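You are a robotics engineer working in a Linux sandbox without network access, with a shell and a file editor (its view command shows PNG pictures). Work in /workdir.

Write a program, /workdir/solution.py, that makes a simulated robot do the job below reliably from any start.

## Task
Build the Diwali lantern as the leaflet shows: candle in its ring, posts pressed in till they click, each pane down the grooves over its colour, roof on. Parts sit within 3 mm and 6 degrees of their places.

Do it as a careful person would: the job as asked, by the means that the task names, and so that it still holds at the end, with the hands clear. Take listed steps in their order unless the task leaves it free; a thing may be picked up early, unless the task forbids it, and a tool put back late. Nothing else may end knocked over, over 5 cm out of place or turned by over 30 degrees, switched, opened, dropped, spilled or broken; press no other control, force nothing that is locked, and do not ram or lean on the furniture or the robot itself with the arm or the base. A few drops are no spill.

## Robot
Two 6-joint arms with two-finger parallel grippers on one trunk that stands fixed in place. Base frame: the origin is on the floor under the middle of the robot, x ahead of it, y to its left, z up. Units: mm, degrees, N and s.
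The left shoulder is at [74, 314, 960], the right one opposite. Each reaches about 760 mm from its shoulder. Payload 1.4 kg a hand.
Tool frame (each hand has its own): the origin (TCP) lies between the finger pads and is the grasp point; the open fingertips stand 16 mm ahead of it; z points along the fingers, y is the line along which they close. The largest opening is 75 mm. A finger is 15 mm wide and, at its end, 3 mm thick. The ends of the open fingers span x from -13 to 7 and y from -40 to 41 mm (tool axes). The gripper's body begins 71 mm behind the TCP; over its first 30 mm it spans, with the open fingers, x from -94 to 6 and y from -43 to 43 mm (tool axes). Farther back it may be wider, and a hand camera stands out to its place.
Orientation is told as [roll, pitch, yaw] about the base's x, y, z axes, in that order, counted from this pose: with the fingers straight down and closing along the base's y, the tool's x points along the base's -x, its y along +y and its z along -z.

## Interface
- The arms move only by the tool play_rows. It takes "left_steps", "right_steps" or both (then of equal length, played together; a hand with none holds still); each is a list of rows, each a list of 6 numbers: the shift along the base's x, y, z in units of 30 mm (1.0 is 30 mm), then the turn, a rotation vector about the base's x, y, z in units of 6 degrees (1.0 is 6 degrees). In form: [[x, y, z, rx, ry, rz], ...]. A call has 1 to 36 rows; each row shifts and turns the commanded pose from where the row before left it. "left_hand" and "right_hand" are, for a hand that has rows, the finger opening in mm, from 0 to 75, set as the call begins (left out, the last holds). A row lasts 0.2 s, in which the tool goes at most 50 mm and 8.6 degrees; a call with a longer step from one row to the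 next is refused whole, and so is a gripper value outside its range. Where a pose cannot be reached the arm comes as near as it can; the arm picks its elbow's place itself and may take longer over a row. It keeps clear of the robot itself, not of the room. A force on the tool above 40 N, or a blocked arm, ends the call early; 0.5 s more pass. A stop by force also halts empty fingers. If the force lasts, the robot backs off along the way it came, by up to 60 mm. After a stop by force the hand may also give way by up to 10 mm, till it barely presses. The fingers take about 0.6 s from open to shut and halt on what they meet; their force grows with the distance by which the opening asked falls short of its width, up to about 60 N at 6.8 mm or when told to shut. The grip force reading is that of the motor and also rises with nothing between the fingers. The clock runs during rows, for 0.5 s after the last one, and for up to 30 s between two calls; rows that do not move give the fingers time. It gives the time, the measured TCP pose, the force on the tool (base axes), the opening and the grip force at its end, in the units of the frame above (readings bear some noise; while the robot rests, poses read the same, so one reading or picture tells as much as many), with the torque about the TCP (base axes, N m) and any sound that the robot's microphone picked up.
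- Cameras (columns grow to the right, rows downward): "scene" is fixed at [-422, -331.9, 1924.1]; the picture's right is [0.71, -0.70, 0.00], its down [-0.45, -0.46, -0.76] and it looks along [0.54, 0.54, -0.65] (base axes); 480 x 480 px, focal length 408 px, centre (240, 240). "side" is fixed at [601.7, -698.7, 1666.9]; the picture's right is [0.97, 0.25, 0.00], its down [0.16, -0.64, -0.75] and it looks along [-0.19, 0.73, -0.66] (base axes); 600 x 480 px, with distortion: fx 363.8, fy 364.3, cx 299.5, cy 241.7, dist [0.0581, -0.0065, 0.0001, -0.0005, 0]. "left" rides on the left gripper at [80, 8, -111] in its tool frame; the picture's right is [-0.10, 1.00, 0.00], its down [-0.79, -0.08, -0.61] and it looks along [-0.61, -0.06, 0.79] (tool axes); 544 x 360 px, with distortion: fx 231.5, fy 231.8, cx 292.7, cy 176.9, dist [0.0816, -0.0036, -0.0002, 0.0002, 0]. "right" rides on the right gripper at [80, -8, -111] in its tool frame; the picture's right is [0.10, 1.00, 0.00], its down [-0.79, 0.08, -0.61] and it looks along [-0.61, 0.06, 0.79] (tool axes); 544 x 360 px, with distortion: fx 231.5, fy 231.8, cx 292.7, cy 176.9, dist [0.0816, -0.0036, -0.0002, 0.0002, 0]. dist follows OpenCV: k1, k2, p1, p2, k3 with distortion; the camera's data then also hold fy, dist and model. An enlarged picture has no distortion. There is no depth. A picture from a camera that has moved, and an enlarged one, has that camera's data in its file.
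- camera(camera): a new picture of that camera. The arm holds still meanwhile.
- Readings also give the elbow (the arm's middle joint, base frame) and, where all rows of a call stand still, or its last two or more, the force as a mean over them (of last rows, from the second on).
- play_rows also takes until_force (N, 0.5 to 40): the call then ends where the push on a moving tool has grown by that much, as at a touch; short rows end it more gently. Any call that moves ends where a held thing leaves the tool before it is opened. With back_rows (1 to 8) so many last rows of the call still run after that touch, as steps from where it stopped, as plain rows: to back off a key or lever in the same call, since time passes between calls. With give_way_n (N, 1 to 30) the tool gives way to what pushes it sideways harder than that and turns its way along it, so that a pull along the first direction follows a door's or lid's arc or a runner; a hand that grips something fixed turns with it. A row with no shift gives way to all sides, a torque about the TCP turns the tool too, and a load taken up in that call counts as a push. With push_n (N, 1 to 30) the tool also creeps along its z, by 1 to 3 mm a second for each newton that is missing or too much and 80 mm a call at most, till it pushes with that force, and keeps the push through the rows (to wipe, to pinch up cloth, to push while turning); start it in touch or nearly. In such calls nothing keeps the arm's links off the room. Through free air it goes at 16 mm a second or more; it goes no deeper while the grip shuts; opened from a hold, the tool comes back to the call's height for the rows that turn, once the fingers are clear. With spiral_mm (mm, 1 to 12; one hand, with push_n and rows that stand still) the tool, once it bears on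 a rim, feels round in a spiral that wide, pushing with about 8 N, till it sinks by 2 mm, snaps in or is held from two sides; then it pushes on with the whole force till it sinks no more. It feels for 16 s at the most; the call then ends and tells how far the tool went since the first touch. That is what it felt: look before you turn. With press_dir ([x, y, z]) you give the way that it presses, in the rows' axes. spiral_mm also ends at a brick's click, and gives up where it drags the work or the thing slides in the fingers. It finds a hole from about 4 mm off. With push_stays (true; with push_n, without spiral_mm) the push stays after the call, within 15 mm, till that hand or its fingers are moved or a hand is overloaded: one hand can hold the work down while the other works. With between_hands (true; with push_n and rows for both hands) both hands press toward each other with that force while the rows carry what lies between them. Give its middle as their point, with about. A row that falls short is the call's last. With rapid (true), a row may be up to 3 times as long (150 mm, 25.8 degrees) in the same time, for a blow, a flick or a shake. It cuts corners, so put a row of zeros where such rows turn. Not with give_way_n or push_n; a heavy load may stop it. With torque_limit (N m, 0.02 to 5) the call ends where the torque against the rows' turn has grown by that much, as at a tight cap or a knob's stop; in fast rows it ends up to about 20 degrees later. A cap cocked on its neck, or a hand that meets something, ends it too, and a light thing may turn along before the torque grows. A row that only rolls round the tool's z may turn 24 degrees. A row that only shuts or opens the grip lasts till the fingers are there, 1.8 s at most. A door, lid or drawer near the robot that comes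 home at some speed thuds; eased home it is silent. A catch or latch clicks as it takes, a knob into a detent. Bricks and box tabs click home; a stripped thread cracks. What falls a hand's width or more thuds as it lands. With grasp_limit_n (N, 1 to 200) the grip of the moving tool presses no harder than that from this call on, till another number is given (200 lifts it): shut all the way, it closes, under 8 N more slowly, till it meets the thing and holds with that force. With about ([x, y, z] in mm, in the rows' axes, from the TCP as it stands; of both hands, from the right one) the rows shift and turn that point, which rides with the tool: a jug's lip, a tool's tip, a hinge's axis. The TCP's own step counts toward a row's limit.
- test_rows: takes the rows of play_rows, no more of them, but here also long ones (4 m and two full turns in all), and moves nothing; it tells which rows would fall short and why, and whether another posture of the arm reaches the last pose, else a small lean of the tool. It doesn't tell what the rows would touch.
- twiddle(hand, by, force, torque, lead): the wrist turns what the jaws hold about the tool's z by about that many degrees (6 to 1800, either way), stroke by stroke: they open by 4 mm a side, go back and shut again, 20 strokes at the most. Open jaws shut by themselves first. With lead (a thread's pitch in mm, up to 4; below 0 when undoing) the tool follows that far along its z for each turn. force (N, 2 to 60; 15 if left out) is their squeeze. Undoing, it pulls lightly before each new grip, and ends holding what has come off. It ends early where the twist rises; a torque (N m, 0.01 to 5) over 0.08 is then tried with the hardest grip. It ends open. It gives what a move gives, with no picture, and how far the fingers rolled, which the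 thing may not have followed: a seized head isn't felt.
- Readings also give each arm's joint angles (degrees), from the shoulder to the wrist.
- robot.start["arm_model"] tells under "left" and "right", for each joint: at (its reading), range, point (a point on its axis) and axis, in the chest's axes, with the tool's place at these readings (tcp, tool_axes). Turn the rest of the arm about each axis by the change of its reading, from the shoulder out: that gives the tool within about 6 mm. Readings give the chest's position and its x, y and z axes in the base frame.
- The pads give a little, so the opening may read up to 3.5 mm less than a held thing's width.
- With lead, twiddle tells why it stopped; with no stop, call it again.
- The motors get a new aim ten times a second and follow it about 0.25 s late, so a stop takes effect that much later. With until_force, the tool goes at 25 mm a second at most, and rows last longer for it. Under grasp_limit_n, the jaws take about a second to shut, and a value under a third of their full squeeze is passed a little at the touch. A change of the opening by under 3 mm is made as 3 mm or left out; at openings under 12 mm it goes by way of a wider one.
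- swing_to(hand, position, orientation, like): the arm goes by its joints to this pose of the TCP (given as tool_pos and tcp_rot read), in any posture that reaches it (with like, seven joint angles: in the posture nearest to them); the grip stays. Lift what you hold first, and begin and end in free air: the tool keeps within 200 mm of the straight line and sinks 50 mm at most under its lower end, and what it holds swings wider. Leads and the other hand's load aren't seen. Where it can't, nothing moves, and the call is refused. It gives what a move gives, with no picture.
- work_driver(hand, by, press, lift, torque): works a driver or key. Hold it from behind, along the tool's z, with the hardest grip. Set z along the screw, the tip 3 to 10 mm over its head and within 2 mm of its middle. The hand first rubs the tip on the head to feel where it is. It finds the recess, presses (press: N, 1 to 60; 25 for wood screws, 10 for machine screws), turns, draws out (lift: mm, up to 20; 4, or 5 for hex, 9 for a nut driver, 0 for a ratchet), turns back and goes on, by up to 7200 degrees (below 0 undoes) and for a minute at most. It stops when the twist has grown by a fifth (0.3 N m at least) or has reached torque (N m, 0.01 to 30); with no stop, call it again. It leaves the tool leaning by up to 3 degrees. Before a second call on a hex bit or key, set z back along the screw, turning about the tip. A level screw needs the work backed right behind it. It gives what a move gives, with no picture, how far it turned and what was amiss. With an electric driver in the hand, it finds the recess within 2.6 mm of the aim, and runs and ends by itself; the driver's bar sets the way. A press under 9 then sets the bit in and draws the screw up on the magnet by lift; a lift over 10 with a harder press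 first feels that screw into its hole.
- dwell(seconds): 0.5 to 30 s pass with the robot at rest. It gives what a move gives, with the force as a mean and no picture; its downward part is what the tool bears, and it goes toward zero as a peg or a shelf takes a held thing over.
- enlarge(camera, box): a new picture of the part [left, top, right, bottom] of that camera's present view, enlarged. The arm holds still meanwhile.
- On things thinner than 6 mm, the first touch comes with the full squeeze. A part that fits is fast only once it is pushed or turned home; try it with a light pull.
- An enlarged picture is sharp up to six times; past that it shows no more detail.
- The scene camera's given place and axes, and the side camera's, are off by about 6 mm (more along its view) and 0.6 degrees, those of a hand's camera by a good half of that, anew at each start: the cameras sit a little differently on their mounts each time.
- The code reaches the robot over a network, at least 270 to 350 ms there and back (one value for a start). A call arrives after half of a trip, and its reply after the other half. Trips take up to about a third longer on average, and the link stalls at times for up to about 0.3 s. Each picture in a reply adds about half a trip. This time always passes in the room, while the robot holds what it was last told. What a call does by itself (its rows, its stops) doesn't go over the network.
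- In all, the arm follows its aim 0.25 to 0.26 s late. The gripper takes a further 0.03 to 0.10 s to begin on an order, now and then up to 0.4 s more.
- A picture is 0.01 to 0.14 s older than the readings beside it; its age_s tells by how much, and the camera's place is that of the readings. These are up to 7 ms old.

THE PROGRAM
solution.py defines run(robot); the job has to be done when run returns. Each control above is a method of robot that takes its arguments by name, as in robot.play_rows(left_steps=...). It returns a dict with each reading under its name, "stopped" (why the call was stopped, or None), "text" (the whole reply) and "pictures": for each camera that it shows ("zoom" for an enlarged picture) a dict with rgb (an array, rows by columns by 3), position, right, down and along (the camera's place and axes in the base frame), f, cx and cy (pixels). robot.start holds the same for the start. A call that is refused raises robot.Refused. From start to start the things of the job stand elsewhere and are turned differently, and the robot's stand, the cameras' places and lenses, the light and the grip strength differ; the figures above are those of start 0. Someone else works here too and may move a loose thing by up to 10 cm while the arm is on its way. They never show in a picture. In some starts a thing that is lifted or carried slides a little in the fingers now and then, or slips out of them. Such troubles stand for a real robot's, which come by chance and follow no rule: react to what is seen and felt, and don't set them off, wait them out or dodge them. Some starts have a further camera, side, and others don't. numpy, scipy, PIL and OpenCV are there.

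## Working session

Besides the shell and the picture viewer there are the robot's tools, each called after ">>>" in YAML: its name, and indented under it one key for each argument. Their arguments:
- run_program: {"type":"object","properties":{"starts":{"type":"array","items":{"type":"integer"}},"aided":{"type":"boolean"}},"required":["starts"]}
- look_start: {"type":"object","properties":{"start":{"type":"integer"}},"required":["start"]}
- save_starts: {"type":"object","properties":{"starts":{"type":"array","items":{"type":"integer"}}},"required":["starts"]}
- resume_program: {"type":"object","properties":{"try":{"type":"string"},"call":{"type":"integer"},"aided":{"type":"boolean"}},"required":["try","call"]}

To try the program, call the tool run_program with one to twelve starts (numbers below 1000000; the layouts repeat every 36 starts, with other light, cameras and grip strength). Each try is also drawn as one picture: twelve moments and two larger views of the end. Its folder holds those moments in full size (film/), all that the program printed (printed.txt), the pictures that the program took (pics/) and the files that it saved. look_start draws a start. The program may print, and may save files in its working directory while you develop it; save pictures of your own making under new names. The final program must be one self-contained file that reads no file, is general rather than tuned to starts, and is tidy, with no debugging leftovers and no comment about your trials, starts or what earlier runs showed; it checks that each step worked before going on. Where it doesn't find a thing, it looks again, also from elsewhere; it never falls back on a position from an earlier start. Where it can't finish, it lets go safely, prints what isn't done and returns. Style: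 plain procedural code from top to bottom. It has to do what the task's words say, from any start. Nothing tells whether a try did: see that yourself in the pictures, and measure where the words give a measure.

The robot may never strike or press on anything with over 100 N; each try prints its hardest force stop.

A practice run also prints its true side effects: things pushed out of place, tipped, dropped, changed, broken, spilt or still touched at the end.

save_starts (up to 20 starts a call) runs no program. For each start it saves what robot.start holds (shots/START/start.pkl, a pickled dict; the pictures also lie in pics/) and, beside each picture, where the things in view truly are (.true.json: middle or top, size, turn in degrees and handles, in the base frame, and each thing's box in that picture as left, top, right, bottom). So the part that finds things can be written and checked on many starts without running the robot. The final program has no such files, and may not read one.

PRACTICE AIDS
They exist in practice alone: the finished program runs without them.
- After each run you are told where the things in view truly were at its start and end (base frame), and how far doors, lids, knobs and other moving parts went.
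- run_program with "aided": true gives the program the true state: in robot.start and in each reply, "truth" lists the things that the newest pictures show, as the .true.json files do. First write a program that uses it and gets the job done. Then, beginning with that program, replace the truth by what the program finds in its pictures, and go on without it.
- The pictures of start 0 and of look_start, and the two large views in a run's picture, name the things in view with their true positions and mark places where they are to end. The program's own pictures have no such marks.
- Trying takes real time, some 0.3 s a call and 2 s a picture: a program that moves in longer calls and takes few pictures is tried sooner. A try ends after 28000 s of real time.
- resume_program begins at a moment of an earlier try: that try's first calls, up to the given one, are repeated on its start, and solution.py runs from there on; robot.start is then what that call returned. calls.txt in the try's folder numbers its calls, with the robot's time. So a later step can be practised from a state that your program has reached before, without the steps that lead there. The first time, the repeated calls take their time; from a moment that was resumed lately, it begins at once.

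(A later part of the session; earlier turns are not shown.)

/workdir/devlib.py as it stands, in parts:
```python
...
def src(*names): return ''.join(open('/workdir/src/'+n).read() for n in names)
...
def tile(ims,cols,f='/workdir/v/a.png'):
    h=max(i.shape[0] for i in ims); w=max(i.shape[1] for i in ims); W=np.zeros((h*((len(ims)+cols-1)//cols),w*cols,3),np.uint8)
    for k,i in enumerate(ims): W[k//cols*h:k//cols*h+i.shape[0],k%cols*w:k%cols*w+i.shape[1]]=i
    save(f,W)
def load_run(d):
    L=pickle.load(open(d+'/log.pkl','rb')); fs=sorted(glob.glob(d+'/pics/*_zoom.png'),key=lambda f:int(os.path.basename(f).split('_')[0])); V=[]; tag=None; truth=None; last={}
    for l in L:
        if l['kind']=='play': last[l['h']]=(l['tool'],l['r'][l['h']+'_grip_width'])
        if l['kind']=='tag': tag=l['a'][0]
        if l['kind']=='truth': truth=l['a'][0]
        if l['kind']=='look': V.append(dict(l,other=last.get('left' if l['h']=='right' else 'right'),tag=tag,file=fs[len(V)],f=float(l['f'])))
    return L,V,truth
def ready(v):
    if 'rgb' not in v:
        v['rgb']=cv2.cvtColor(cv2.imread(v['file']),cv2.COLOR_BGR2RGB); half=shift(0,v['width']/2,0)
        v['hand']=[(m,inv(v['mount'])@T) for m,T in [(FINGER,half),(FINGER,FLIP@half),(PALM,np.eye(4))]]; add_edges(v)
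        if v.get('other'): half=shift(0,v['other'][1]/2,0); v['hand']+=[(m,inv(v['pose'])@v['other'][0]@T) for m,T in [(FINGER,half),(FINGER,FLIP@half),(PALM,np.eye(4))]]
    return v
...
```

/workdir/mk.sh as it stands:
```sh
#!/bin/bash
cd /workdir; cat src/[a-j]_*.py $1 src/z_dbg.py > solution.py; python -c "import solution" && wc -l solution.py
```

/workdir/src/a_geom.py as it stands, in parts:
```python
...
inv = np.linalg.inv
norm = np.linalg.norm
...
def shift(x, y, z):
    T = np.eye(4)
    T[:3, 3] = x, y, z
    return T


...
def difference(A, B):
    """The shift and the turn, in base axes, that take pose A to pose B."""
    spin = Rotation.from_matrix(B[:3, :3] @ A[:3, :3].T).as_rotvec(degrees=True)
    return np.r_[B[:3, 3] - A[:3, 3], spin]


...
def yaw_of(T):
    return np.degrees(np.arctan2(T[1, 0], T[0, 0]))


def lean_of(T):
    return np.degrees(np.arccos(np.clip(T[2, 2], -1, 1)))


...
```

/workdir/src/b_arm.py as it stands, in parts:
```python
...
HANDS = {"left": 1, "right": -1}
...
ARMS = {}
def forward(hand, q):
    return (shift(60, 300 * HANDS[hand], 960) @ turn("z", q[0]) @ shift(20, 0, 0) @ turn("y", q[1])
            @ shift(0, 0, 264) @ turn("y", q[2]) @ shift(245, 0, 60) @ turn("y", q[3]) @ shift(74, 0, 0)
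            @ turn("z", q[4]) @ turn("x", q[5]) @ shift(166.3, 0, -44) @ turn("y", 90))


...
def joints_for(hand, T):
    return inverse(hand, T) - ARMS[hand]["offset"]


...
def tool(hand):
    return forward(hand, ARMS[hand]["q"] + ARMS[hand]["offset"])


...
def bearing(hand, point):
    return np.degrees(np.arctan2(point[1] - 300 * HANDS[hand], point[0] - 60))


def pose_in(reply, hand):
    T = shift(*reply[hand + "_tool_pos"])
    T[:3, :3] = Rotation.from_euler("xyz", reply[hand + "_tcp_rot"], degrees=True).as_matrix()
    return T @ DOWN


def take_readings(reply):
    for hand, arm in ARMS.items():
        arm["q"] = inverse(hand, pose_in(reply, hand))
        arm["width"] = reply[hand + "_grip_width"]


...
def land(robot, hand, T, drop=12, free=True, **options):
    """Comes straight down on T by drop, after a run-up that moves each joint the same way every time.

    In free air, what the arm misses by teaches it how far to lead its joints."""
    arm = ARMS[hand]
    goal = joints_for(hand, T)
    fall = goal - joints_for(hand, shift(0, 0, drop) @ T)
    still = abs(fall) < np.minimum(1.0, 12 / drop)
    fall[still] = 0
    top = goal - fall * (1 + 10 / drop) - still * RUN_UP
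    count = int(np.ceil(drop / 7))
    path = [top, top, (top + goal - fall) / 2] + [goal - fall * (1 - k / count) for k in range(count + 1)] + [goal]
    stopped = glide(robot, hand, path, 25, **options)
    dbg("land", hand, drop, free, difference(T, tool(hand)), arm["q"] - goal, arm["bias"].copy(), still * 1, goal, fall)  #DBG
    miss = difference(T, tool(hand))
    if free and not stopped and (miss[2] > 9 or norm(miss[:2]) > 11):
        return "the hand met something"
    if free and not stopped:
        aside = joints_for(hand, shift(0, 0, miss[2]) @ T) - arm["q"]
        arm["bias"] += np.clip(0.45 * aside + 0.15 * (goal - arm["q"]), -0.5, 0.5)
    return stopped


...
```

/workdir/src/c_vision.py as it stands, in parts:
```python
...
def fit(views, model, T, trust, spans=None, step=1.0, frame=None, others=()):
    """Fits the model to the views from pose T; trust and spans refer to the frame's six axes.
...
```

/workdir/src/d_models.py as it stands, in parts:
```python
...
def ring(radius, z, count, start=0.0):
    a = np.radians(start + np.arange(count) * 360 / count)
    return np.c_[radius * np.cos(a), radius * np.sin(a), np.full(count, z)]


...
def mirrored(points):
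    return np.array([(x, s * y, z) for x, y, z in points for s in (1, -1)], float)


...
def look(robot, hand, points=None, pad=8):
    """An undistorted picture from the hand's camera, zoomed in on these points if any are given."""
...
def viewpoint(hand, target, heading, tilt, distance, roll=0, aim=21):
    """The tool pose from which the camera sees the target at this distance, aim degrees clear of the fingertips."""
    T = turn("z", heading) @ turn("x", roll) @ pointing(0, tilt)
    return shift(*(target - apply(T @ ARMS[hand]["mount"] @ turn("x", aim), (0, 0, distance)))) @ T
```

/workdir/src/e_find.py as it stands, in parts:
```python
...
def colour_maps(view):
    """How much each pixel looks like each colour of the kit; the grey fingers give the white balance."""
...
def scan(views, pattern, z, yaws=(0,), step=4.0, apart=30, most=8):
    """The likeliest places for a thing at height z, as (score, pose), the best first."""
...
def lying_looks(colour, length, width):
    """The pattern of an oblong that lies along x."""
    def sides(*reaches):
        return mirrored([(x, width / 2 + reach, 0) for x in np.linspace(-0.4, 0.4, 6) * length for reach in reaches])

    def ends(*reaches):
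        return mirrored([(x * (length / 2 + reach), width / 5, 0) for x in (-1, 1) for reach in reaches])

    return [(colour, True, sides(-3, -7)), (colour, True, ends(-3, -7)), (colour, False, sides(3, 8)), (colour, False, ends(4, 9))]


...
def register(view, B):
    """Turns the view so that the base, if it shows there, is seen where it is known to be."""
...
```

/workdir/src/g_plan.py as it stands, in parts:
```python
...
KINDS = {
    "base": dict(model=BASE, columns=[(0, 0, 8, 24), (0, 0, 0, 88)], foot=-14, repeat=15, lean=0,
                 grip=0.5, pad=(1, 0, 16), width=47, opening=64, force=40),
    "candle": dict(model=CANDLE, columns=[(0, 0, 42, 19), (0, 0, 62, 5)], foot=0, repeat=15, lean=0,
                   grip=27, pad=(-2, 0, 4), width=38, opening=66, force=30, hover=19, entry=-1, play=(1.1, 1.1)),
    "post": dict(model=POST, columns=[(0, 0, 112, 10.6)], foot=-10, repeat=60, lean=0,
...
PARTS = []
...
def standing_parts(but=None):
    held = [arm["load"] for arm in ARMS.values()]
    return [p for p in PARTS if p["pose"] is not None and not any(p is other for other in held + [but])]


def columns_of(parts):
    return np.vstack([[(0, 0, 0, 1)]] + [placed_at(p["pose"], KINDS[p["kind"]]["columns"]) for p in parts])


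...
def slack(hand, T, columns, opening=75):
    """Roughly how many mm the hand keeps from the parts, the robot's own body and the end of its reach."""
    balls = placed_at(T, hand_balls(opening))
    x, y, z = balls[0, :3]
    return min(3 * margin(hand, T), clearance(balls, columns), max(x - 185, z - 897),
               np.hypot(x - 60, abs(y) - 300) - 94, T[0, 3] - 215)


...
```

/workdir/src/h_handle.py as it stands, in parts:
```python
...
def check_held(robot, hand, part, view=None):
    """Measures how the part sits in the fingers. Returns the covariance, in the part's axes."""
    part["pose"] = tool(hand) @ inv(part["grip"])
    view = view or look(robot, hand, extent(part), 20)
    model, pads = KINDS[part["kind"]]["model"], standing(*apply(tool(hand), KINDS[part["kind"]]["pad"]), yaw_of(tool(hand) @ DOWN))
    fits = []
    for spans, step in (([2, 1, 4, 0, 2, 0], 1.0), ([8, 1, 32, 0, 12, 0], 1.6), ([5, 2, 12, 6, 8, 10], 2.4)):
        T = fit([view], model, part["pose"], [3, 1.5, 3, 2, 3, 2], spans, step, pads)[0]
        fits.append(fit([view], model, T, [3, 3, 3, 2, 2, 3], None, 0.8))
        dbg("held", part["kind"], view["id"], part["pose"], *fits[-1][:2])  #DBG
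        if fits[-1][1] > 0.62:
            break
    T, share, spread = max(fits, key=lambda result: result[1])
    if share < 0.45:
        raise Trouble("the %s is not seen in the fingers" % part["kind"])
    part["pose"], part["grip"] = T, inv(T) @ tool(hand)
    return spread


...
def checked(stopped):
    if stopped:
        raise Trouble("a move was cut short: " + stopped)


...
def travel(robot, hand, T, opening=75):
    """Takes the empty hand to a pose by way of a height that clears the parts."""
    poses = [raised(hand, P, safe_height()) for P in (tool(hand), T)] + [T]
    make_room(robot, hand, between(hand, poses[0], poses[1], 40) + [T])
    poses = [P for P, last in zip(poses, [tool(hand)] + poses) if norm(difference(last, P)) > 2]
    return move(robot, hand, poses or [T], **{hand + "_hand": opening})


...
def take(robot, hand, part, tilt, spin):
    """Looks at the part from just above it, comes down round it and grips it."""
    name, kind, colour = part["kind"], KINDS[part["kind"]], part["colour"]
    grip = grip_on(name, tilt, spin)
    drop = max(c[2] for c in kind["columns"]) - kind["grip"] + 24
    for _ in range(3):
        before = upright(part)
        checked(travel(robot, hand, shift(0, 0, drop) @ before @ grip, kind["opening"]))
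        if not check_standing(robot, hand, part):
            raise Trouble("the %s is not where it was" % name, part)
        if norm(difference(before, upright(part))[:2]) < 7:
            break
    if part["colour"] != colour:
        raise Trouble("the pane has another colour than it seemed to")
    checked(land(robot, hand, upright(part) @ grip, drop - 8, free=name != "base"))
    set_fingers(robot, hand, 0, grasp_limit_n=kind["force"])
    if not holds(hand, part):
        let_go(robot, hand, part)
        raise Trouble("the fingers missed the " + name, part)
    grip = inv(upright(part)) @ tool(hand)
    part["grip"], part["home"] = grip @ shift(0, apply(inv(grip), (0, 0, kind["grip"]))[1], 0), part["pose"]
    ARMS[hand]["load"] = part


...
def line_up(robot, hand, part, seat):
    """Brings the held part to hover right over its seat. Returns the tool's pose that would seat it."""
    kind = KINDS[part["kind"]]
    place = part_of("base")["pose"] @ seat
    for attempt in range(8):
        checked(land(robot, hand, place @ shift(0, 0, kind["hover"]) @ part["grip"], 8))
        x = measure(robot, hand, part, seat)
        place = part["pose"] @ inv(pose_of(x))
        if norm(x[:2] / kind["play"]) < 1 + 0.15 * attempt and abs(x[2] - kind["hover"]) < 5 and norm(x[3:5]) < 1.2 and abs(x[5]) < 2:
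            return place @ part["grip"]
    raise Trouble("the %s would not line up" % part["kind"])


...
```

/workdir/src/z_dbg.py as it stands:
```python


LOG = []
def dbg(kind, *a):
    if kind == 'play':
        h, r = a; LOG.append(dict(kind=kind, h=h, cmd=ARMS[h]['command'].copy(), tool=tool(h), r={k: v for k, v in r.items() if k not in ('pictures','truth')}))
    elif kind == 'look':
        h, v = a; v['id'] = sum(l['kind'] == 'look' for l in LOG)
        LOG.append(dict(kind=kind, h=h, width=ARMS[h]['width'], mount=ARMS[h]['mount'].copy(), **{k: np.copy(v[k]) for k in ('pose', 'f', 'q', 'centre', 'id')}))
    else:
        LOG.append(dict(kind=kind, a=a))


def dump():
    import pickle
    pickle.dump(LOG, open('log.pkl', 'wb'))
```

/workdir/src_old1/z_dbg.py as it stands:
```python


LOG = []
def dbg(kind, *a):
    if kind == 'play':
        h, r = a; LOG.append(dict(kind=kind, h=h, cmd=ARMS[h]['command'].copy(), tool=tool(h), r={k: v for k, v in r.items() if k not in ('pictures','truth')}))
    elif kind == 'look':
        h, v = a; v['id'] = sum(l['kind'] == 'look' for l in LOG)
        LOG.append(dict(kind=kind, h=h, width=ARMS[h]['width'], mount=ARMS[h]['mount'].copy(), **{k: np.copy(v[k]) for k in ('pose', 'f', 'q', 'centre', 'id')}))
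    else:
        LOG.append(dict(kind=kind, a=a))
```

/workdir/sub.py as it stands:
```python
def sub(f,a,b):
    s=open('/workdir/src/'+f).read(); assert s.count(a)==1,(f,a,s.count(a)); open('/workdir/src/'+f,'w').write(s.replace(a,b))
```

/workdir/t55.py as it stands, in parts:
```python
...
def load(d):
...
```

```bash
cd /workdir; python - <<'E'
from sub import sub
sub('src/h_handle.py','''    for spans, step in (([2, 1, 4, 0, 2, 0], 1.0), ([8, 1, 32, 0, 12, 0], 1.6), ([5, 2, 12, 6, 8, 10], 2.4)):
        T = fit([view], model, part["pose"], [3, 1.5, 3, 2, 3, 2], spans, step, pads)[0]
''','''    guesses = [(0, [2, 1, 4, 0, 2, 0], 1.0)] + [(slide, [8, 1, 8, 0, 12, 0], 1.6) for slide in (0, -13, -26, 13)] + [(0, [5, 2, 12, 6, 8, 10], 2.4)]
    for slide, spans, step in guesses:
        T = fit([view], model, part["pose"] @ shift(0, 0, slide), [3, 1.5, 3, 2, 3, 2], spans, step, pads)[0]
''')
sub('src/b_arm.py','''    if free and not stopped and (miss[2] > 9 or norm(miss[:2]) > 11):
        return "the hand met something"
    if free and not stopped:
        aside = joints_for(hand, shift(0, 0, miss[2]) @ T) - arm["q"]
        arm["bias"] += np.clip(0.45 * aside + 0.15 * (goal - arm["q"]), -0.5, 0.5)
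    return stopped
''','''    if stopped or not free:
        return stopped
    if miss[2] < 9:
        aside = joints_for(hand, shift(0, 0, miss[2]) @ T) - arm["q"]
        arm["bias"] += np.clip(0.45 * aside + 0.15 * (goal - arm["q"]), -0.5, 0.5)
    return "the hand met something" if miss[2] > 9 or norm(miss[:2]) > 11 else None


def steady_at(robot, hand, T):
    """Lands on a pose in free air till the arm comes to rest right there."""
    for _ in range(5):
        if norm(difference(T, tool(hand))[:2]) < 3.5:
            return
        land(robot, hand, T, 8)
''')
sub('src/h_handle.py','''        checked(travel(robot, hand, shift(0, 0, drop) @ before @ grip, kind["opening"]))
''','''        checked(travel(robot, hand, shift(0, 0, drop) @ before @ grip, kind["opening"]))
        steady_at(robot, hand, shift(0, 0, drop) @ before @ grip)
''')
sub('src/h_handle.py','abs(x[2] - kind["hover"]) < 5','abs(x[2] - kind["hover"]) < 6.5')
sub('src/g_plan.py','grip=0.5, pad=(1, 0, 16), width=47, opening=64, force=40','grip=-1.5, pad=(1, 0, 16), width=47, opening=64, force=200')
E
cat t74.py; cat > t79.py <<'E'
exec(open('devlib.py').read()); exec(src('a_geom.py','b_arm.py','c_vision.py','d_models.py','e_find.py','g_plan.py','z_dbg.py'))
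s=int(sys.argv[1]); L,V,_=load_run('runs/030_start%d'%s); A=[ready(v) for v in V if v['tag']=='again']; arms,parts=pickle.load(open('runs/030_start%d/state.pkl'%s,'rb'))
ims=[]
for i in map(int,sys.argv[2:]):
    v=A[i]; v['white']=arms[v['h']]['white']; m=colour_maps(v); print(v['rgb'].shape,v['f'])
    ims+=[v['rgb'],np.dstack([m['gold'],m['flame'],m['yellow']])*255]
tile([i.astype(np.uint8) for i in ims],2)
E
python t79.py 14 1 3 4
```

```text
exec(open('devlib.py').read()); exec(src('a_geom.py','b_arm.py','c_vision.py','d_models.py','e_find.py','g_plan.py','z_dbg.py'))
ims=[]
for s,ids in ((14,(1,7)),(22,(1,8)),(32,(2,8))):
    L,V,_=load_run('runs/030_start%d'%s); A=[v for v in V if v['tag']=='again']; print([v['id'] for v in A])
    ims+=[cv2.resize(ready(A[i])['rgb'][::-1,::-1],None,fx=1.45,fy=1.45,interpolation=cv2.INTER_CUBIC) for i in ids]
tile(ims,2)
(358, 544, 3) 241.0
(358, 544, 3) 241.0
(358, 544, 3) 241.0Traceback (most recent call last):
  File "<stdin>", line 2, in <module>
  File "/workdir/sub.py", line 2, in sub
    s=open('/workdir/src/'+f).read(); assert s.count(a)==1,(f,a,s.count(a)); open('/workdir/src/'+f,'w').write(s.replace(a,b))
      ~~~~^^^^^^^^^^^^^^^^^^^
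FileNotFoundError: [Errno 2] No such file or directory: '/workdir/src/src/h_handle.py'
```

View /workdir/v/a.png

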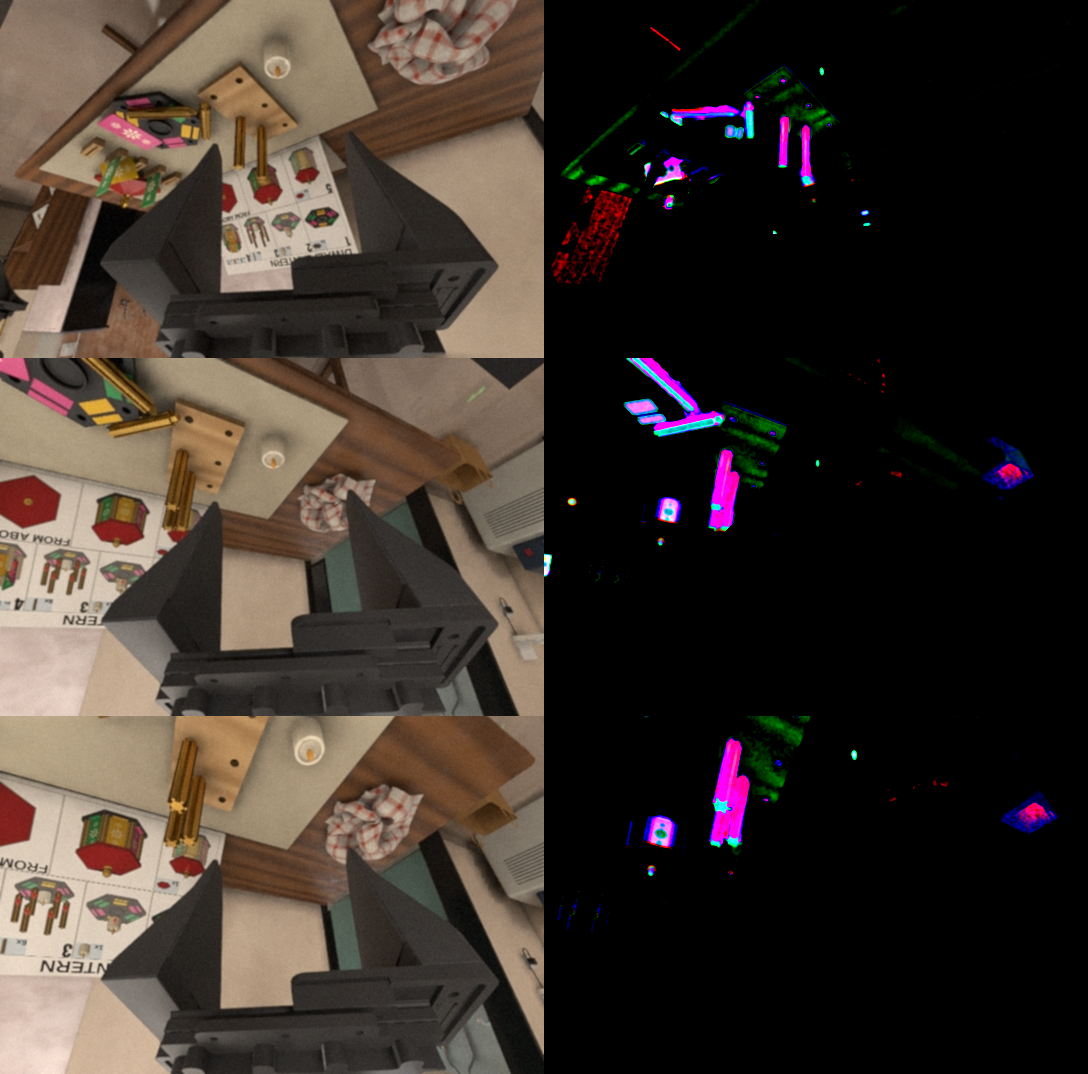

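```bash
cd /workdir; python - <<'E'
from sub import sub
sub('h_handle.py','''    for spans, step in (([2, 1, 4, 0, 2, 0], 1.0), ([8, 1, 32, 0, 12, 0], 1.6), ([5, 2, 12, 6, 8, 10], 2.4)):
        T = fit([view], model, part["pose"], [3, 1.5, 3, 2, 3, 2], spans, step, pads)[0]
''','''    guesses = [(0, [2, 1, 4, 0, 2, 0], 1.0)] + [(slide, [8, 1, 8, 0, 12, 0], 1.6) for slide in (0, -13, -26, 13)] + [(0, [5, 2, 12, 6, 8, 10], 2.4)]
    for slide, spans, step in guesses:
        T = fit([view], model, part["pose"] @ shift(0, 0, slide), [3, 1.5, 3, 2, 3, 2], spans, step, pads)[0]
''')
sub('b_arm.py','''    if free and not stopped and (miss[2] > 9 or norm(miss[:2]) > 11):
        return "the hand met something"
    if free and not stopped:
        aside = joints_for(hand, shift(0, 0, miss[2]) @ T) - arm["q"]
        arm["bias"] += np.clip(0.45 * aside + 0.15 * (goal - arm["q"]), -0.5, 0.5)
    return stopped
''','''    if stopped or not free:
        return stopped
    if miss[2] < 9:
        aside = joints_for(hand, shift(0, 0, miss[2]) @ T) - arm["q"]
        arm["bias"] += np.clip(0.45 * aside + 0.15 * (goal - arm["q"]), -0.5, 0.5)
    return "the hand met something" if miss[2] > 9 or norm(miss[:2]) > 11 else None


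def steady_at(robot, hand, T):
    """Lands on a pose in free air till the arm comes to rest right there."""
    for _ in range(5):
        if norm(difference(T, tool(hand))[:2]) < 4:
            return
        land(robot, hand, T, 8)
''')
sub('h_handle.py','''        checked(travel(robot, hand, shift(0, 0, drop) @ before @ grip, kind["opening"]))
''','''        checked(travel(robot, hand, shift(0, 0, drop) @ before @ grip, kind["opening"]))
        steady_at(robot, hand, shift(0, 0, drop) @ before @ grip)
''')
sub('h_handle.py','abs(x[2] - kind["hover"]) < 5','abs(x[2] - kind["hover"]) < 6.5')
sub('g_plan.py','grip=0.5, pad=(1, 0, 16), width=47, opening=64, force=40','grip=-1.5, pad=(1, 0, 16), width=47, opening=64, force=200')
sub('e_find.py','''    def sides(*reaches):
        return mirrored([(x, width / 2 + reach, 0) for x in np.linspace(-0.4, 0.4, 6) * length for reach in reaches])

    def ends(*reaches):
        return mirrored([(x * (length / 2 + reach), width / 5, 0) for x in (-1, 1) for reach in reaches])

    return [(colour, True, sides(-3, -7)), (colour, True, ends(-3, -7)), (colour, False, sides(3, 8)), (colour, False, ends(4, 9))]
''','''    inside = mirrored([(x * length, width / 2 - 8, 0) for x in (0.05, 0.17, 0.29, 0.41)])
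    beside = np.array([(x * length, width / 2 + gap, 0) for x in np.linspace(-0.4, 0.4, 5) for gap in (4, 9)])
    beyond = mirrored([(x * (length / 2 + gap), width / 5, 0) for x in (-1, 1) for gap in (5, 11)])
    return [(colour, True, inside), (colour, True, -inside), (colour, False, beside), (colour, False, -beside), (colour, False, beyond)]
''')
E
cat t73.py; cat > t75.py <<'E'
exec(open('devlib.py').read()); exec(src('a_geom.py','b_arm.py','c_vision.py','d_models.py','e_find.py','g_plan.py','z_dbg.py'))
import time
np.set_printoptions(precision=0,suppress=True,linewidth=220)
TR={14:dict(gold=[(433,91,771),(365,56,777)],yellow=[(423,-224,777)],pink=[(369,-60,768)]),22:dict(gold=[(506,346,763),(584,88,763)],yellow=[(539,-31,763)]),
32:dict(gold=[(381,89,771),(554,-62,763)],pink=[(333,-54,773),(430,-26,763)],yellow=[(393,-141,773)])}
for s in TR:
    L,V,_=load_run('runs/030_start%d'%s); A=[ready(v) for v in V if v['tag']=='again']; arms,parts=pickle.load(open('runs/030_start%d/state.pkl'%s,'rb')); B=parts[0]['pose']; board=B[2,3]-14
    for v in A: v['white']=arms[v['h']]['white']; register(v,B)
    for c,tr in TR[s].items():
        t0=time.time(); pat=lying_looks(c,116,21) if c=='gold' else lying_looks(c,107,56)
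        known=[(KINDS[p['kind']]['model'],p['pose']) for p in parts if p['pose'] is not None and p['kind'] in ('post','pane')]
        views=[dict(v,hand=v['hand']+[(m,inv(v['pose'])@T) for m,T in known]) for v in A]
        C=[p+(i,) for i,v in enumerate(views) for p in scan([v],pat,board+14,range(0,180,12),6.0,40,3)]; t1=time.time()
        C=sorted(C,key=lambda p:-p[0])
        print(s,c,tr,'%.1f %.1f'%(t1-t0,time.time()-t1))
        for sc,T,i in C[:12]: print('    %.2f v%d'%(sc,i),T[:3,3],'yaw %.0f lean %.0f'%(yaw_of(T),lean_of(T)),'*%d'%np.argmin([norm(T[:3,3]-t) for t in tr]) if min(norm(T[:3,3]-t) for t in tr)<35 else '')
E
python t75.py
```

```text
exec(open('devlib.py').read()); exec(src('a_geom.py','b_arm.py','c_vision.py','d_models.py','e_find.py','g_plan.py','z_dbg.py'))
np.set_printoptions(precision=0,suppress=True,linewidth=220)
for h in HANDS: ARMS[h]=dict(offset=np.zeros(6))
import time
for tA,spA,tB in ((90,0,30),(120,0,30),(135,0,20),(-90,180,30),(-120,180,30),(-60,180,30),(60,0,45)):
    gA=shift(0,0,20)@pointing(spA,tA)@shift(2,0,-6); gB=grip_on('post',tB,180); best=[]; t0=time.time()
    for R in Rotation.random(1500,random_state=0).as_matrix():
        P=shift(400,0,1040); P[:3,:3]=R; P=P@shift(0,0,-50)
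        m=margin('left',P@gA)
        if m>0: m=min(m,margin('right',P@gB),margin('right',P@gB@shift(0,0,-70)))
        best.append((m,lean_of(P),P))
    m,l,P=max(best,key=lambda b:b[0])
    print(tA,tB,'m%.0f lean %.0f n%d'%(m,l,sum(b[0]>5 for b in best)),inverse('left',P@gA),inverse('right',P@gB),'apart %.0f'%hands_apart(gA,gB),'%.1fs'%(time.time()-t0))
14 gold [(433, 91, 771), (365, 56, 777)] 2.4 0.0
    0.46 v6 [686.  86. 769.] yaw 48 lean 0 
    0.44 v1 [362.  38. 769.] yaw 60 lean 0 *1
    0.42 v1 [ 536. -448.  769.] yaw 108 lean 0 
    0.39 v6 [530. 218. 769.] yaw 72 lean 0 
    0.37 v2 [ 524. -418.  769.] yaw 108 lean 0 
    0.35 v2 [ 440. -196.  769.] yaw 120 lean 0 
    0.34 v6 [590. 428. 769.] yaw 72 lean 0 
    0.33 v9 [704.  56. 769.] yaw 12 lean 0 
    0.33 v7 [ 452. -220.  769.] yaw 72 lean 0 
    0.32 v3 [704.  26. 769.] yaw 168 lean 0 
    0.32 v5 [704.  44. 769.] yaw 168 lean 0 
    0.32 v2 [362.  50. 769.] yaw 60 lean 0 *1
14 yellow [(423, -224, 777)] 2.1 0.0
    0.42 v3 [704.  38. 769.] yaw 168 lean 0 
    0.40 v5 [698.  32. 769.] yaw 168 lean 0 
    0.38 v3 [434.  56. 769.] yaw 132 lean 0 
    0.34 v9 [698.  62. 769.] yaw 12 lean 0 
    0.33 v4 [692.  44. 769.] yaw 168 lean 0 
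    0.27 v11 [ 434. -262.  769.] yaw 168 lean 0 
    0.25 v11 [698.  68. 769.] yaw 12 lean 0 
    0.25 v6 [446.  44. 769.] yaw 120 lean 0 
    0.25 v8 [422.  50. 769.] yaw 120 lean 0 
    0.25 v10 [692.  56. 769.] yaw 12 lean 0 
    0.22 v7 [446.  44. 769.] yaw 120 lean 0 
    0.21 v9 [ 434. -268.  769.] yaw 168 lean 0 
14 pink [(369, -60, 768)] 2.1 0.0
    0.56 v2 [368. -52. 769.] yaw 0 lean 0 *0
    0.53 v1 [368. -70. 769.] yaw 0 lean 0 *0
    0.44 v7 [368. -64. 769.] yaw 0 lean 0 *0
    0.42 v8 [368. -76. 769.] yaw 0 lean 0 *0
    0.41 v6 [374. -64. 769.] yaw 0 lean 0 *0
    0.35 v11 [398. -64. 769.] yaw 0 lean 0 *0
    0.27 v8 [410. -58. 769.] yaw 60 lean 0 
    0.26 v7 [410. -52. 769.] yaw 84 lean 0 
    0.24 v6 [422. -46. 769.] yaw 60 lean 0 
    0.24 v9 [410. -58. 769.] yaw 12 lean 0 
    0.21 v1 [410. -64. 769.] yaw 12 lean 0 
    0.20 v2 [404. -28. 769.] yaw 72 lean 0 
22 gold [(506, 346, 763), (584, 88, 763)] 2.2 0.0
    0.67 v2 [506. 356. 768.] yaw 48 lean 0 *0
    0.53 v1 [506. 356. 768.] yaw 48 lean 0 *0
    0.48 v0 [524. -22. 768.] yaw 84 lean 0 
    0.46 v4 [524. -16. 768.] yaw 84 lean 0 
    0.45 v10 [524. -16. 768.] yaw 84 lean 0 
    0.42 v11 [524. -16. 768.] yaw 84 lean 0 
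    0.39 v3 [ 566. -370.  768.] yaw 132 lean 0 
    0.39 v3 [584.  98. 768.] yaw 24 lean 0 *1
    0.37 v3 [320. 116. 768.] yaw 84 lean 0 
    0.35 v4 [578.  92. 768.] yaw 36 lean 0 *1
    0.33 v2 [314. 350. 768.] yaw 84 lean 0 
    0.33 v9 [560. -22. 768.] yaw 84 lean 0 
22 yellow [(539, -31, 763)] 2.2 0.0
    0.52 v4 [536. -28. 768.] yaw 84 lean 0 *0
    0.50 v9 [536. -28. 768.] yaw 84 lean 0 *0
    0.48 v0 [542. -16. 768.] yaw 84 lean 0 *0
    0.47 v11 [536. -22. 768.] yaw 84 lean 0 *0
    0.44 v10 [536. -22. 768.] yaw 84 lean 0 *0
    0.20 v2 [518. 350. 768.] yaw 48 lean 0 
    0.19 v10 [530.  38. 768.] yaw 168 lean 0 
    0.19 v9 [530.  32. 768.] yaw 108 lean 0 
    0.19 v9 [572. 104. 768.] yaw 36 lean 0 
    0.18 v5 [500. 368. 768.] yaw 48 lean 0 
    0.18 v3 [584. 116. 768.] yaw 24 lean 0 
    0.18 v10 [602.  80. 768.] yaw 36 lean 0 
32 gold [(381, 89, 771), (554, -62, 763)] 2.0 0.0
    0.65 v4 [542. -58. 768.] yaw 48 lean 0 *1
    0.64 v1 [548. -34. 768.] yaw 48 lean 0 *1
    0.58 v2 [386. 212. 768.] yaw 0 lean 0 
    0.55 v1 [536. 212. 768.] yaw 168 lean 0 
    0.52 v4 [392. 236. 768.] yaw 24 lean 0 
    0.48 v5 [536. 236. 768.] yaw 12 lean 0 
    0.46 v9 [542. -58. 768.] yaw 48 lean 0 *1
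    0.43 v10 [542. -64. 768.] yaw 48 lean 0 *1
    0.43 v6 [632.  92. 768.] yaw 48 lean 0 
    0.43 v11 [536. -70. 768.] yaw 48 lean 0 *1
    0.40 v3 [536. 236. 768.] yaw 12 lean 0 
    0.39 v3 [626. 254. 768.] yaw 12 lean 0 
32 pink [(333, -54, 773), (430, -26, 763)] 2.0 0.0
    0.62 v2 [338. -52. 768.] yaw 84 lean 0 *0
    0.62 v6 [428. -28. 768.] yaw 72 lean 0 *1
    0.55 v0 [338. -52. 768.] yaw 84 lean 0 *0
    0.46 v8 [326.   2. 768.] yaw 96 lean 0 
    0.45 v6 [332.  14. 768.] yaw 96 lean 0 
    0.42 v7 [332.   8. 768.] yaw 96 lean 0 
    0.36 v9 [422. -28. 768.] yaw 72 lean 0 *1
    0.35 v7 [332. -64. 768.] yaw 84 lean 0 *0
    0.35 v8 [326. -76. 768.] yaw 72 lean 0 *0
    0.31 v4 [422. -22. 768.] yaw 72 lean 0 *1
    0.27 v2 [422. -22. 768.] yaw 72 lean 0 *1
    0.26 v6 [332. -28. 768.] yaw 84 lean 0 *0
32 yellow [(393, -141, 773)] 2.2 0.0
    0.39 v9 [644.  80. 768.] yaw 12 lean 0 
    0.36 v4 [644.  56. 768.] yaw 0 lean 0 
    0.33 v3 [650.  62. 768.] yaw 168 lean 0 
    0.25 v5 [644.  62. 768.] yaw 168 lean 0 
    0.25 v2 [ 386. -118.  768.] yaw 120 lean 0 *0
    0.23 v0 [ 386. -118.  768.] yaw 108 lean 0 *0
    0.21 v6 [638.  80. 768.] yaw 48 lean 0 
    0.20 v10 [530. -52. 768.] yaw 48 lean 0 
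    0.20 v9 [536. -40. 768.] yaw 48 lean 0 
    0.19 v1 [554. -52. 768.] yaw 48 lean 0 
    0.19 v9 [554. -76. 768.] yaw 48 lean 0 
    0.19 v11 [524. -52. 768.] yaw 48 lean 0 
```

```bash
cd /workdir; tail -3 runs/030_start14/calls.txt runs/030_start22/calls.txt runs/030_start32/calls.txt 2>/dev/null || for s in 14 22 32; do tail -n 2 runs/030_start$s/calls.txt; done; cat > px2.py <<'E'
def run(robot):
    import pickle
    TR={14:[(433,91,771),(365,56,777),(423,-224,777),(369,-60,768)],22:[(506,346,763),(584,88,763),(539,-31,763)],32:[(381,89,771),(554,-62,763),(333,-54,773),(430,-26,763),(393,-141,773)]}
    best=None
    for s in TR:
        arms,parts=pickle.load(open('/workdir/runs/030_start%d/state.pkl'%s,'rb'))
        d=norm(pose_in(robot.start,'left')[:3,3]-forward('left',arms['left']['q'])[:3,3])+norm(pose_in(robot.start,'right')[:3,3]-forward('right',arms['right']['q'])[:3,3])
        print(s,d)
    s=START
    arms,parts=pickle.load(open('/workdir/runs/030_start%d/state.pkl'%s,'rb'))
    ARMS.update(arms); PARTS.extend(parts); take_readings(robot.start)
    for h in HANDS: ARMS[h]['command']=pose_in(robot.start,h)
    for t in TR[s]:
        t=np.array(t,float); hand='left' if t[1]>0 else 'right'
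        for d,tilt,dist in ((0,20,360),(45,15,400),(-45,25,330)):
            T=viewpoint(hand,t,bearing(hand,t)+d,tilt,dist)
            if slack(hand,T,columns_of(standing_parts()))<5: continue
            travel(robot,hand,T); dbg('tag','wide'); look(robot,hand); dbg('tag','zoom'); look(robot,hand,t+ring(80,0,8))
    dump()
E
(echo START=14; cat px2.py) > px.tmp; ./mk.sh px.tmp
```

```text
176 334.9 s enlarge
177 337.1 s play_rows
150 277.5 s enlarge
151 280.1 s play_rows
176 320.5 s enlarge
177 322.6 s play_rows
1551 solution.py
```

```bash
cd /workdir; python - <<'E'
s=open('px2.py').read()
a=s.index('    best=None'); b=s.index('    s=START')
s=s[:a]+"    s=min({14:337,22:280,32:322.6}.items(),key=lambda i:abs(i[1]-robot.start['time_s']))[0]\n"+s[b+len('    s=START\n'):]
open('px2.py','w').write(s)
E
./mk.sh px2.py
```

```text
1545 solution.py
```

>>> resume_program:
  try: "030_start14"
  call: 177

```text
start 14: the program ran to its end; ended at 387 s after 36 calls; force stops 0; side effects: kandil post on the floor; kandil pane pink on the floor; kandil post was dropped, not set down; kandil roof was dropped, not set down; kandil post was dropped, not set down; kandil post was dropped, not set down; picture: runs/032_start14/film.png
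truly, at the start (base frame, mm): lantern base middle [424.0, 33.0, 764.0], turned -76.0 degrees; battery candle middle [402.0, 285.0, 784.0], turned -37.0 degrees; pink lantern pane middle [346.0, -186.0, 807.0], turned -90.0 degrees; yellow lantern pane middle [446.0, -186.0, 807.0], turned -90.0 degrees; green lantern pane middle [496.0, -186.0, 807.0], turned -90.0 degrees; pink lantern pane middle [546.0, -186.0, 807.0], turned -90.0 degrees; yellow lantern pane middle [596.0, -186.0, 807.0], turned -90.0 degrees; green lantern pane middle [396.0, -186.0, 807.0], turned -90.0 degrees; lantern roof middle [510.0, -349.0, 790.0], turned 165.0 degrees; lantern post middle [401.0, 149.0, 818.0], turned -90.0 degrees; lantern post middle [471.0, 149.0, 818.0], turned -90.0 degrees; lantern post middle [541.0, 149.0, 818.0], turned -90.0 degrees; lantern post middle [401.0, 209.0, 818.0], turned -90.0 degrees; lantern post middle [471.0, 209.0, 818.0], turned -90.0 degrees; lantern post middle [541.0, 209.0, 818.0], turned -90.0 degrees; teacloth middle [495.0, 483.0, 768.0], its own corners [[462.0, 468.0, 745.0], [531.0, 412.0, 746.0], [575.0, 552.0, 746.0], [405.0, 535.0, 746.0]], 29% lying open
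truly, at the end (base frame, mm): lantern base middle [391.0, 5.0, 764.0], turned -86.0 degrees; battery candle middle [399.0, 285.0, 784.0], turned -37.0 degrees; pink lantern pane middle [132.0, -156.0, 1.0], turned 107.0 degrees; yellow lantern pane middle [423.0, -224.0, 777.0], turned 165.0 degrees; green lantern pane middle [496.0, -186.0, 807.0], turned -90.0 degrees; pink lantern pane middle [369.0, -60.0, 768.0], turned -95.0 degrees; yellow lantern pane middle [596.0, -186.0, 807.0], turned -90.0 degrees; green lantern pane middle [393.0, -186.0, 807.0], turned -90.0 degrees; lantern roof middle [489.0, -301.0, 800.0], turned 166.0 degrees; lantern post middle [433.0, 91.0, 771.0], turned 66.0 degrees; lantern post middle [471.0, 149.0, 818.0], turned -90.0 degrees; lantern post middle [541.0, 149.0, 818.0], turned -90.0 degrees; lantern post middle [-484.0, 356.0, 10.0], turned 12.0 degrees; lantern post middle [365.0, 56.0, 777.0], turned -35.0 degrees; lantern post middle [513.0, 169.0, 828.0], turned -89.0 degrees; cream parts board middle [471.0, -21.0, 759.0], turned -90.0 degrees
```

>>> resume_program:
  try: "030_start22"
  call: 151

```text
start 22: the program ran to its end; ended at 307 s after 21 calls; force stops 0; side effects: kandil pane pink on the floor; kandil roof was dropped, not set down; kandil post was dropped, not set down; kandil post was dropped, not set down; picture: runs/033_start22/film.png
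truly, at the start (base frame, mm): lantern base middle [501.0, 100.0, 764.0], turned -96.0 degrees; battery candle middle [433.0, 358.0, 784.0], turned -121.0 degrees; pink lantern pane middle [396.0, -136.0, 807.0], turned -90.0 degrees; yellow lantern pane middle [496.0, -136.0, 807.0], turned -90.0 degrees; green lantern pane middle [546.0, -136.0, 807.0], turned -90.0 degrees; pink lantern pane middle [596.0, -136.0, 807.0], turned -90.0 degrees; yellow lantern pane middle [646.0, -136.0, 807.0], turned -90.0 degrees; green lantern pane middle [446.0, -136.0, 807.0], turned -90.0 degrees; lantern roof middle [516.0, -297.0, 790.0], turned 89.0 degrees; lantern post middle [451.0, 199.0, 818.0], turned -90.0 degrees; lantern post middle [521.0, 199.0, 818.0], turned -90.0 degrees; lantern post middle [591.0, 199.0, 818.0], turned -90.0 degrees; lantern post middle [451.0, 259.0, 818.0], turned -90.0 degrees; lantern post middle [521.0, 259.0, 818.0], turned -90.0 degrees; lantern post middle [591.0, 259.0, 818.0], turned -90.0 degrees; cream parts board middle [521.0, 29.0, 759.0], turned -90.0 degrees
truly, at the end (base frame, mm): lantern base middle [440.0, 13.0, 764.0], turned -89.0 degrees; battery candle middle [442.0, 307.0, 784.0], turned -116.0 degrees; pink lantern pane middle [-243.0, -129.0, 29.0], turned 150.0 degrees; yellow lantern pane middle [539.0, -31.0, 763.0], turned -3.0 degrees; green lantern pane middle [546.0, -136.0, 807.0], turned -90.0 degrees; pink lantern pane middle [596.0, -136.0, 807.0], turned -90.0 degrees; yellow lantern pane middle [646.0, -136.0, 807.0], turned -90.0 degrees; green lantern pane middle [446.0, -136.0, 807.0], turned -90.0 degrees; lantern roof middle [510.0, -297.0, 790.0], turned 89.0 degrees; lantern post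 middle [451.0, 199.0, 818.0], turned -90.0 degrees; lantern post middle [521.0, 199.0, 818.0], turned -90.0 degrees; lantern post middle [591.0, 199.0, 818.0], turned -90.0 degrees; lantern post middle [506.0, 346.0, 763.0], turned 136.0 degrees; lantern post middle [521.0, 259.0, 818.0], turned -89.0 degrees; lantern post middle [584.0, 88.0, 763.0], turned 120.0 degrees; cream parts board middle [521.0, 29.0, 759.0], turned -90.0 degrees
```

>>> resume_program:
  try: "030_start32"
  call: 177

```text
start 32: the program ran to its end; ended at 373 s after 39 calls; force stops 0; side effects: kandil candle on the floor; kandil post was dropped, not set down; kandil roof was dropped, not set down; kandil post was dropped, not set down; picture: runs/034_start32/film.png
truly, at the start (base frame, mm): lantern base middle [323.0, 24.0, 764.0], turned -149.0 degrees; battery candle middle [339.0, 292.0, 784.0], turned -52.0 degrees; pink lantern pane middle [296.0, -186.0, 807.0], turned -90.0 degrees; yellow lantern pane middle [396.0, -186.0, 807.0], turned -90.0 degrees; green lantern pane middle [446.0, -186.0, 807.0], turned -90.0 degrees; pink lantern pane middle [496.0, -186.0, 807.0], turned -90.0 degrees; yellow lantern pane middle [546.0, -186.0, 807.0], turned -90.0 degrees; green lantern pane middle [346.0, -186.0, 807.0], turned -90.0 degrees; lantern roof middle [394.0, -377.0, 790.0], turned -103.0 degrees; lantern post middle [351.0, 149.0, 818.0], turned -90.0 degrees; lantern post middle [421.0, 149.0, 818.0], turned -90.0 degrees; lantern post middle [491.0, 149.0, 818.0], turned -90.0 degrees; lantern post middle [351.0, 209.0, 818.0], turned -90.0 degrees; lantern post middle [421.0, 209.0, 818.0], turned -90.0 degrees; lantern post middle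 [491.0, 209.0, 818.0], turned -90.0 degrees; teacloth middle [445.0, 483.0, 768.0], its own corners [[412.0, 468.0, 745.0], [481.0, 412.0, 746.0], [525.0, 552.0, 746.0], [355.0, 535.0, 746.0]], 29% lying open
truly, at the end (base frame, mm): lantern base middle [338.0, -3.0, 764.0], turned -139.0 degrees; battery candle middle [416.0, -166.0, 19.0], turned -149.0 degrees; pink lantern pane middle [333.0, -54.0, 773.0], turned -1.0 degrees; yellow lantern pane middle [393.0, -141.0, 773.0], turned -159.0 degrees; green lantern pane middle [448.0, -186.0, 807.0], turned -90.0 degrees; pink lantern pane middle [430.0, -26.0, 763.0], turned 161.0 degrees; yellow lantern pane middle [546.0, -186.0, 807.0], turned -90.0 degrees; green lantern pane middle [346.0, -186.0, 807.0], turned -90.0 degrees; lantern roof middle [383.0, -363.0, 790.0], turned -103.0 degrees; lantern post middle [381.0, 89.0, 771.0], turned 172.0 degrees; lantern post middle [421.0, 149.0, 818.0], turned -90.0 degrees; lantern post middle [491.0, 149.0, 818.0], turned -90.0 degrees; lantern post middle [351.0, 209.0, 818.0], turned -45.0 degrees; lantern post middle [554.0, -62.0, 763.0], turned -40.0 degrees; lantern post middle [508.0, 209.0, 820.0], turned -90.0 degrees; cream parts board middle [421.0, -21.0, 759.0], turned -90.0 degrees
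```

```bash
cd /workdir; cat > t80.py <<'E'
exec(open('devlib.py').read()); exec(src('a_geom.py','b_arm.py','c_vision.py','d_models.py','e_find.py','g_plan.py','z_dbg.py'))
ims=[]
for r in ('032_start14','033_start22','034_start32'):
    L,V,_=load_run('runs/'+r); Z=[ready(v) for v in V if v['tag']=='zoom']; print(r,len(Z),[round(v['f']) for v in Z],Z[0]['rgb'].shape)
    ims+=[cv2.resize(v['rgb'],(390,258),interpolation=cv2.INTER_AREA) for v in Z]
tile(ims,5)
E
python t80.py
```

```text
032_start14 12 [718, 755, 714, 718, 738, 710, 726, 778, 707, 692, 746, 677] (358, 544, 3)
033_start22 7 [721, 750, 698, 742, 726, 725, 721] (358, 544, 3)
034_start32 13 [710, 759, 687, 722, 698, 699, 751, 687, 714, 684, 718, 769, 702] (358, 544, 3)
```

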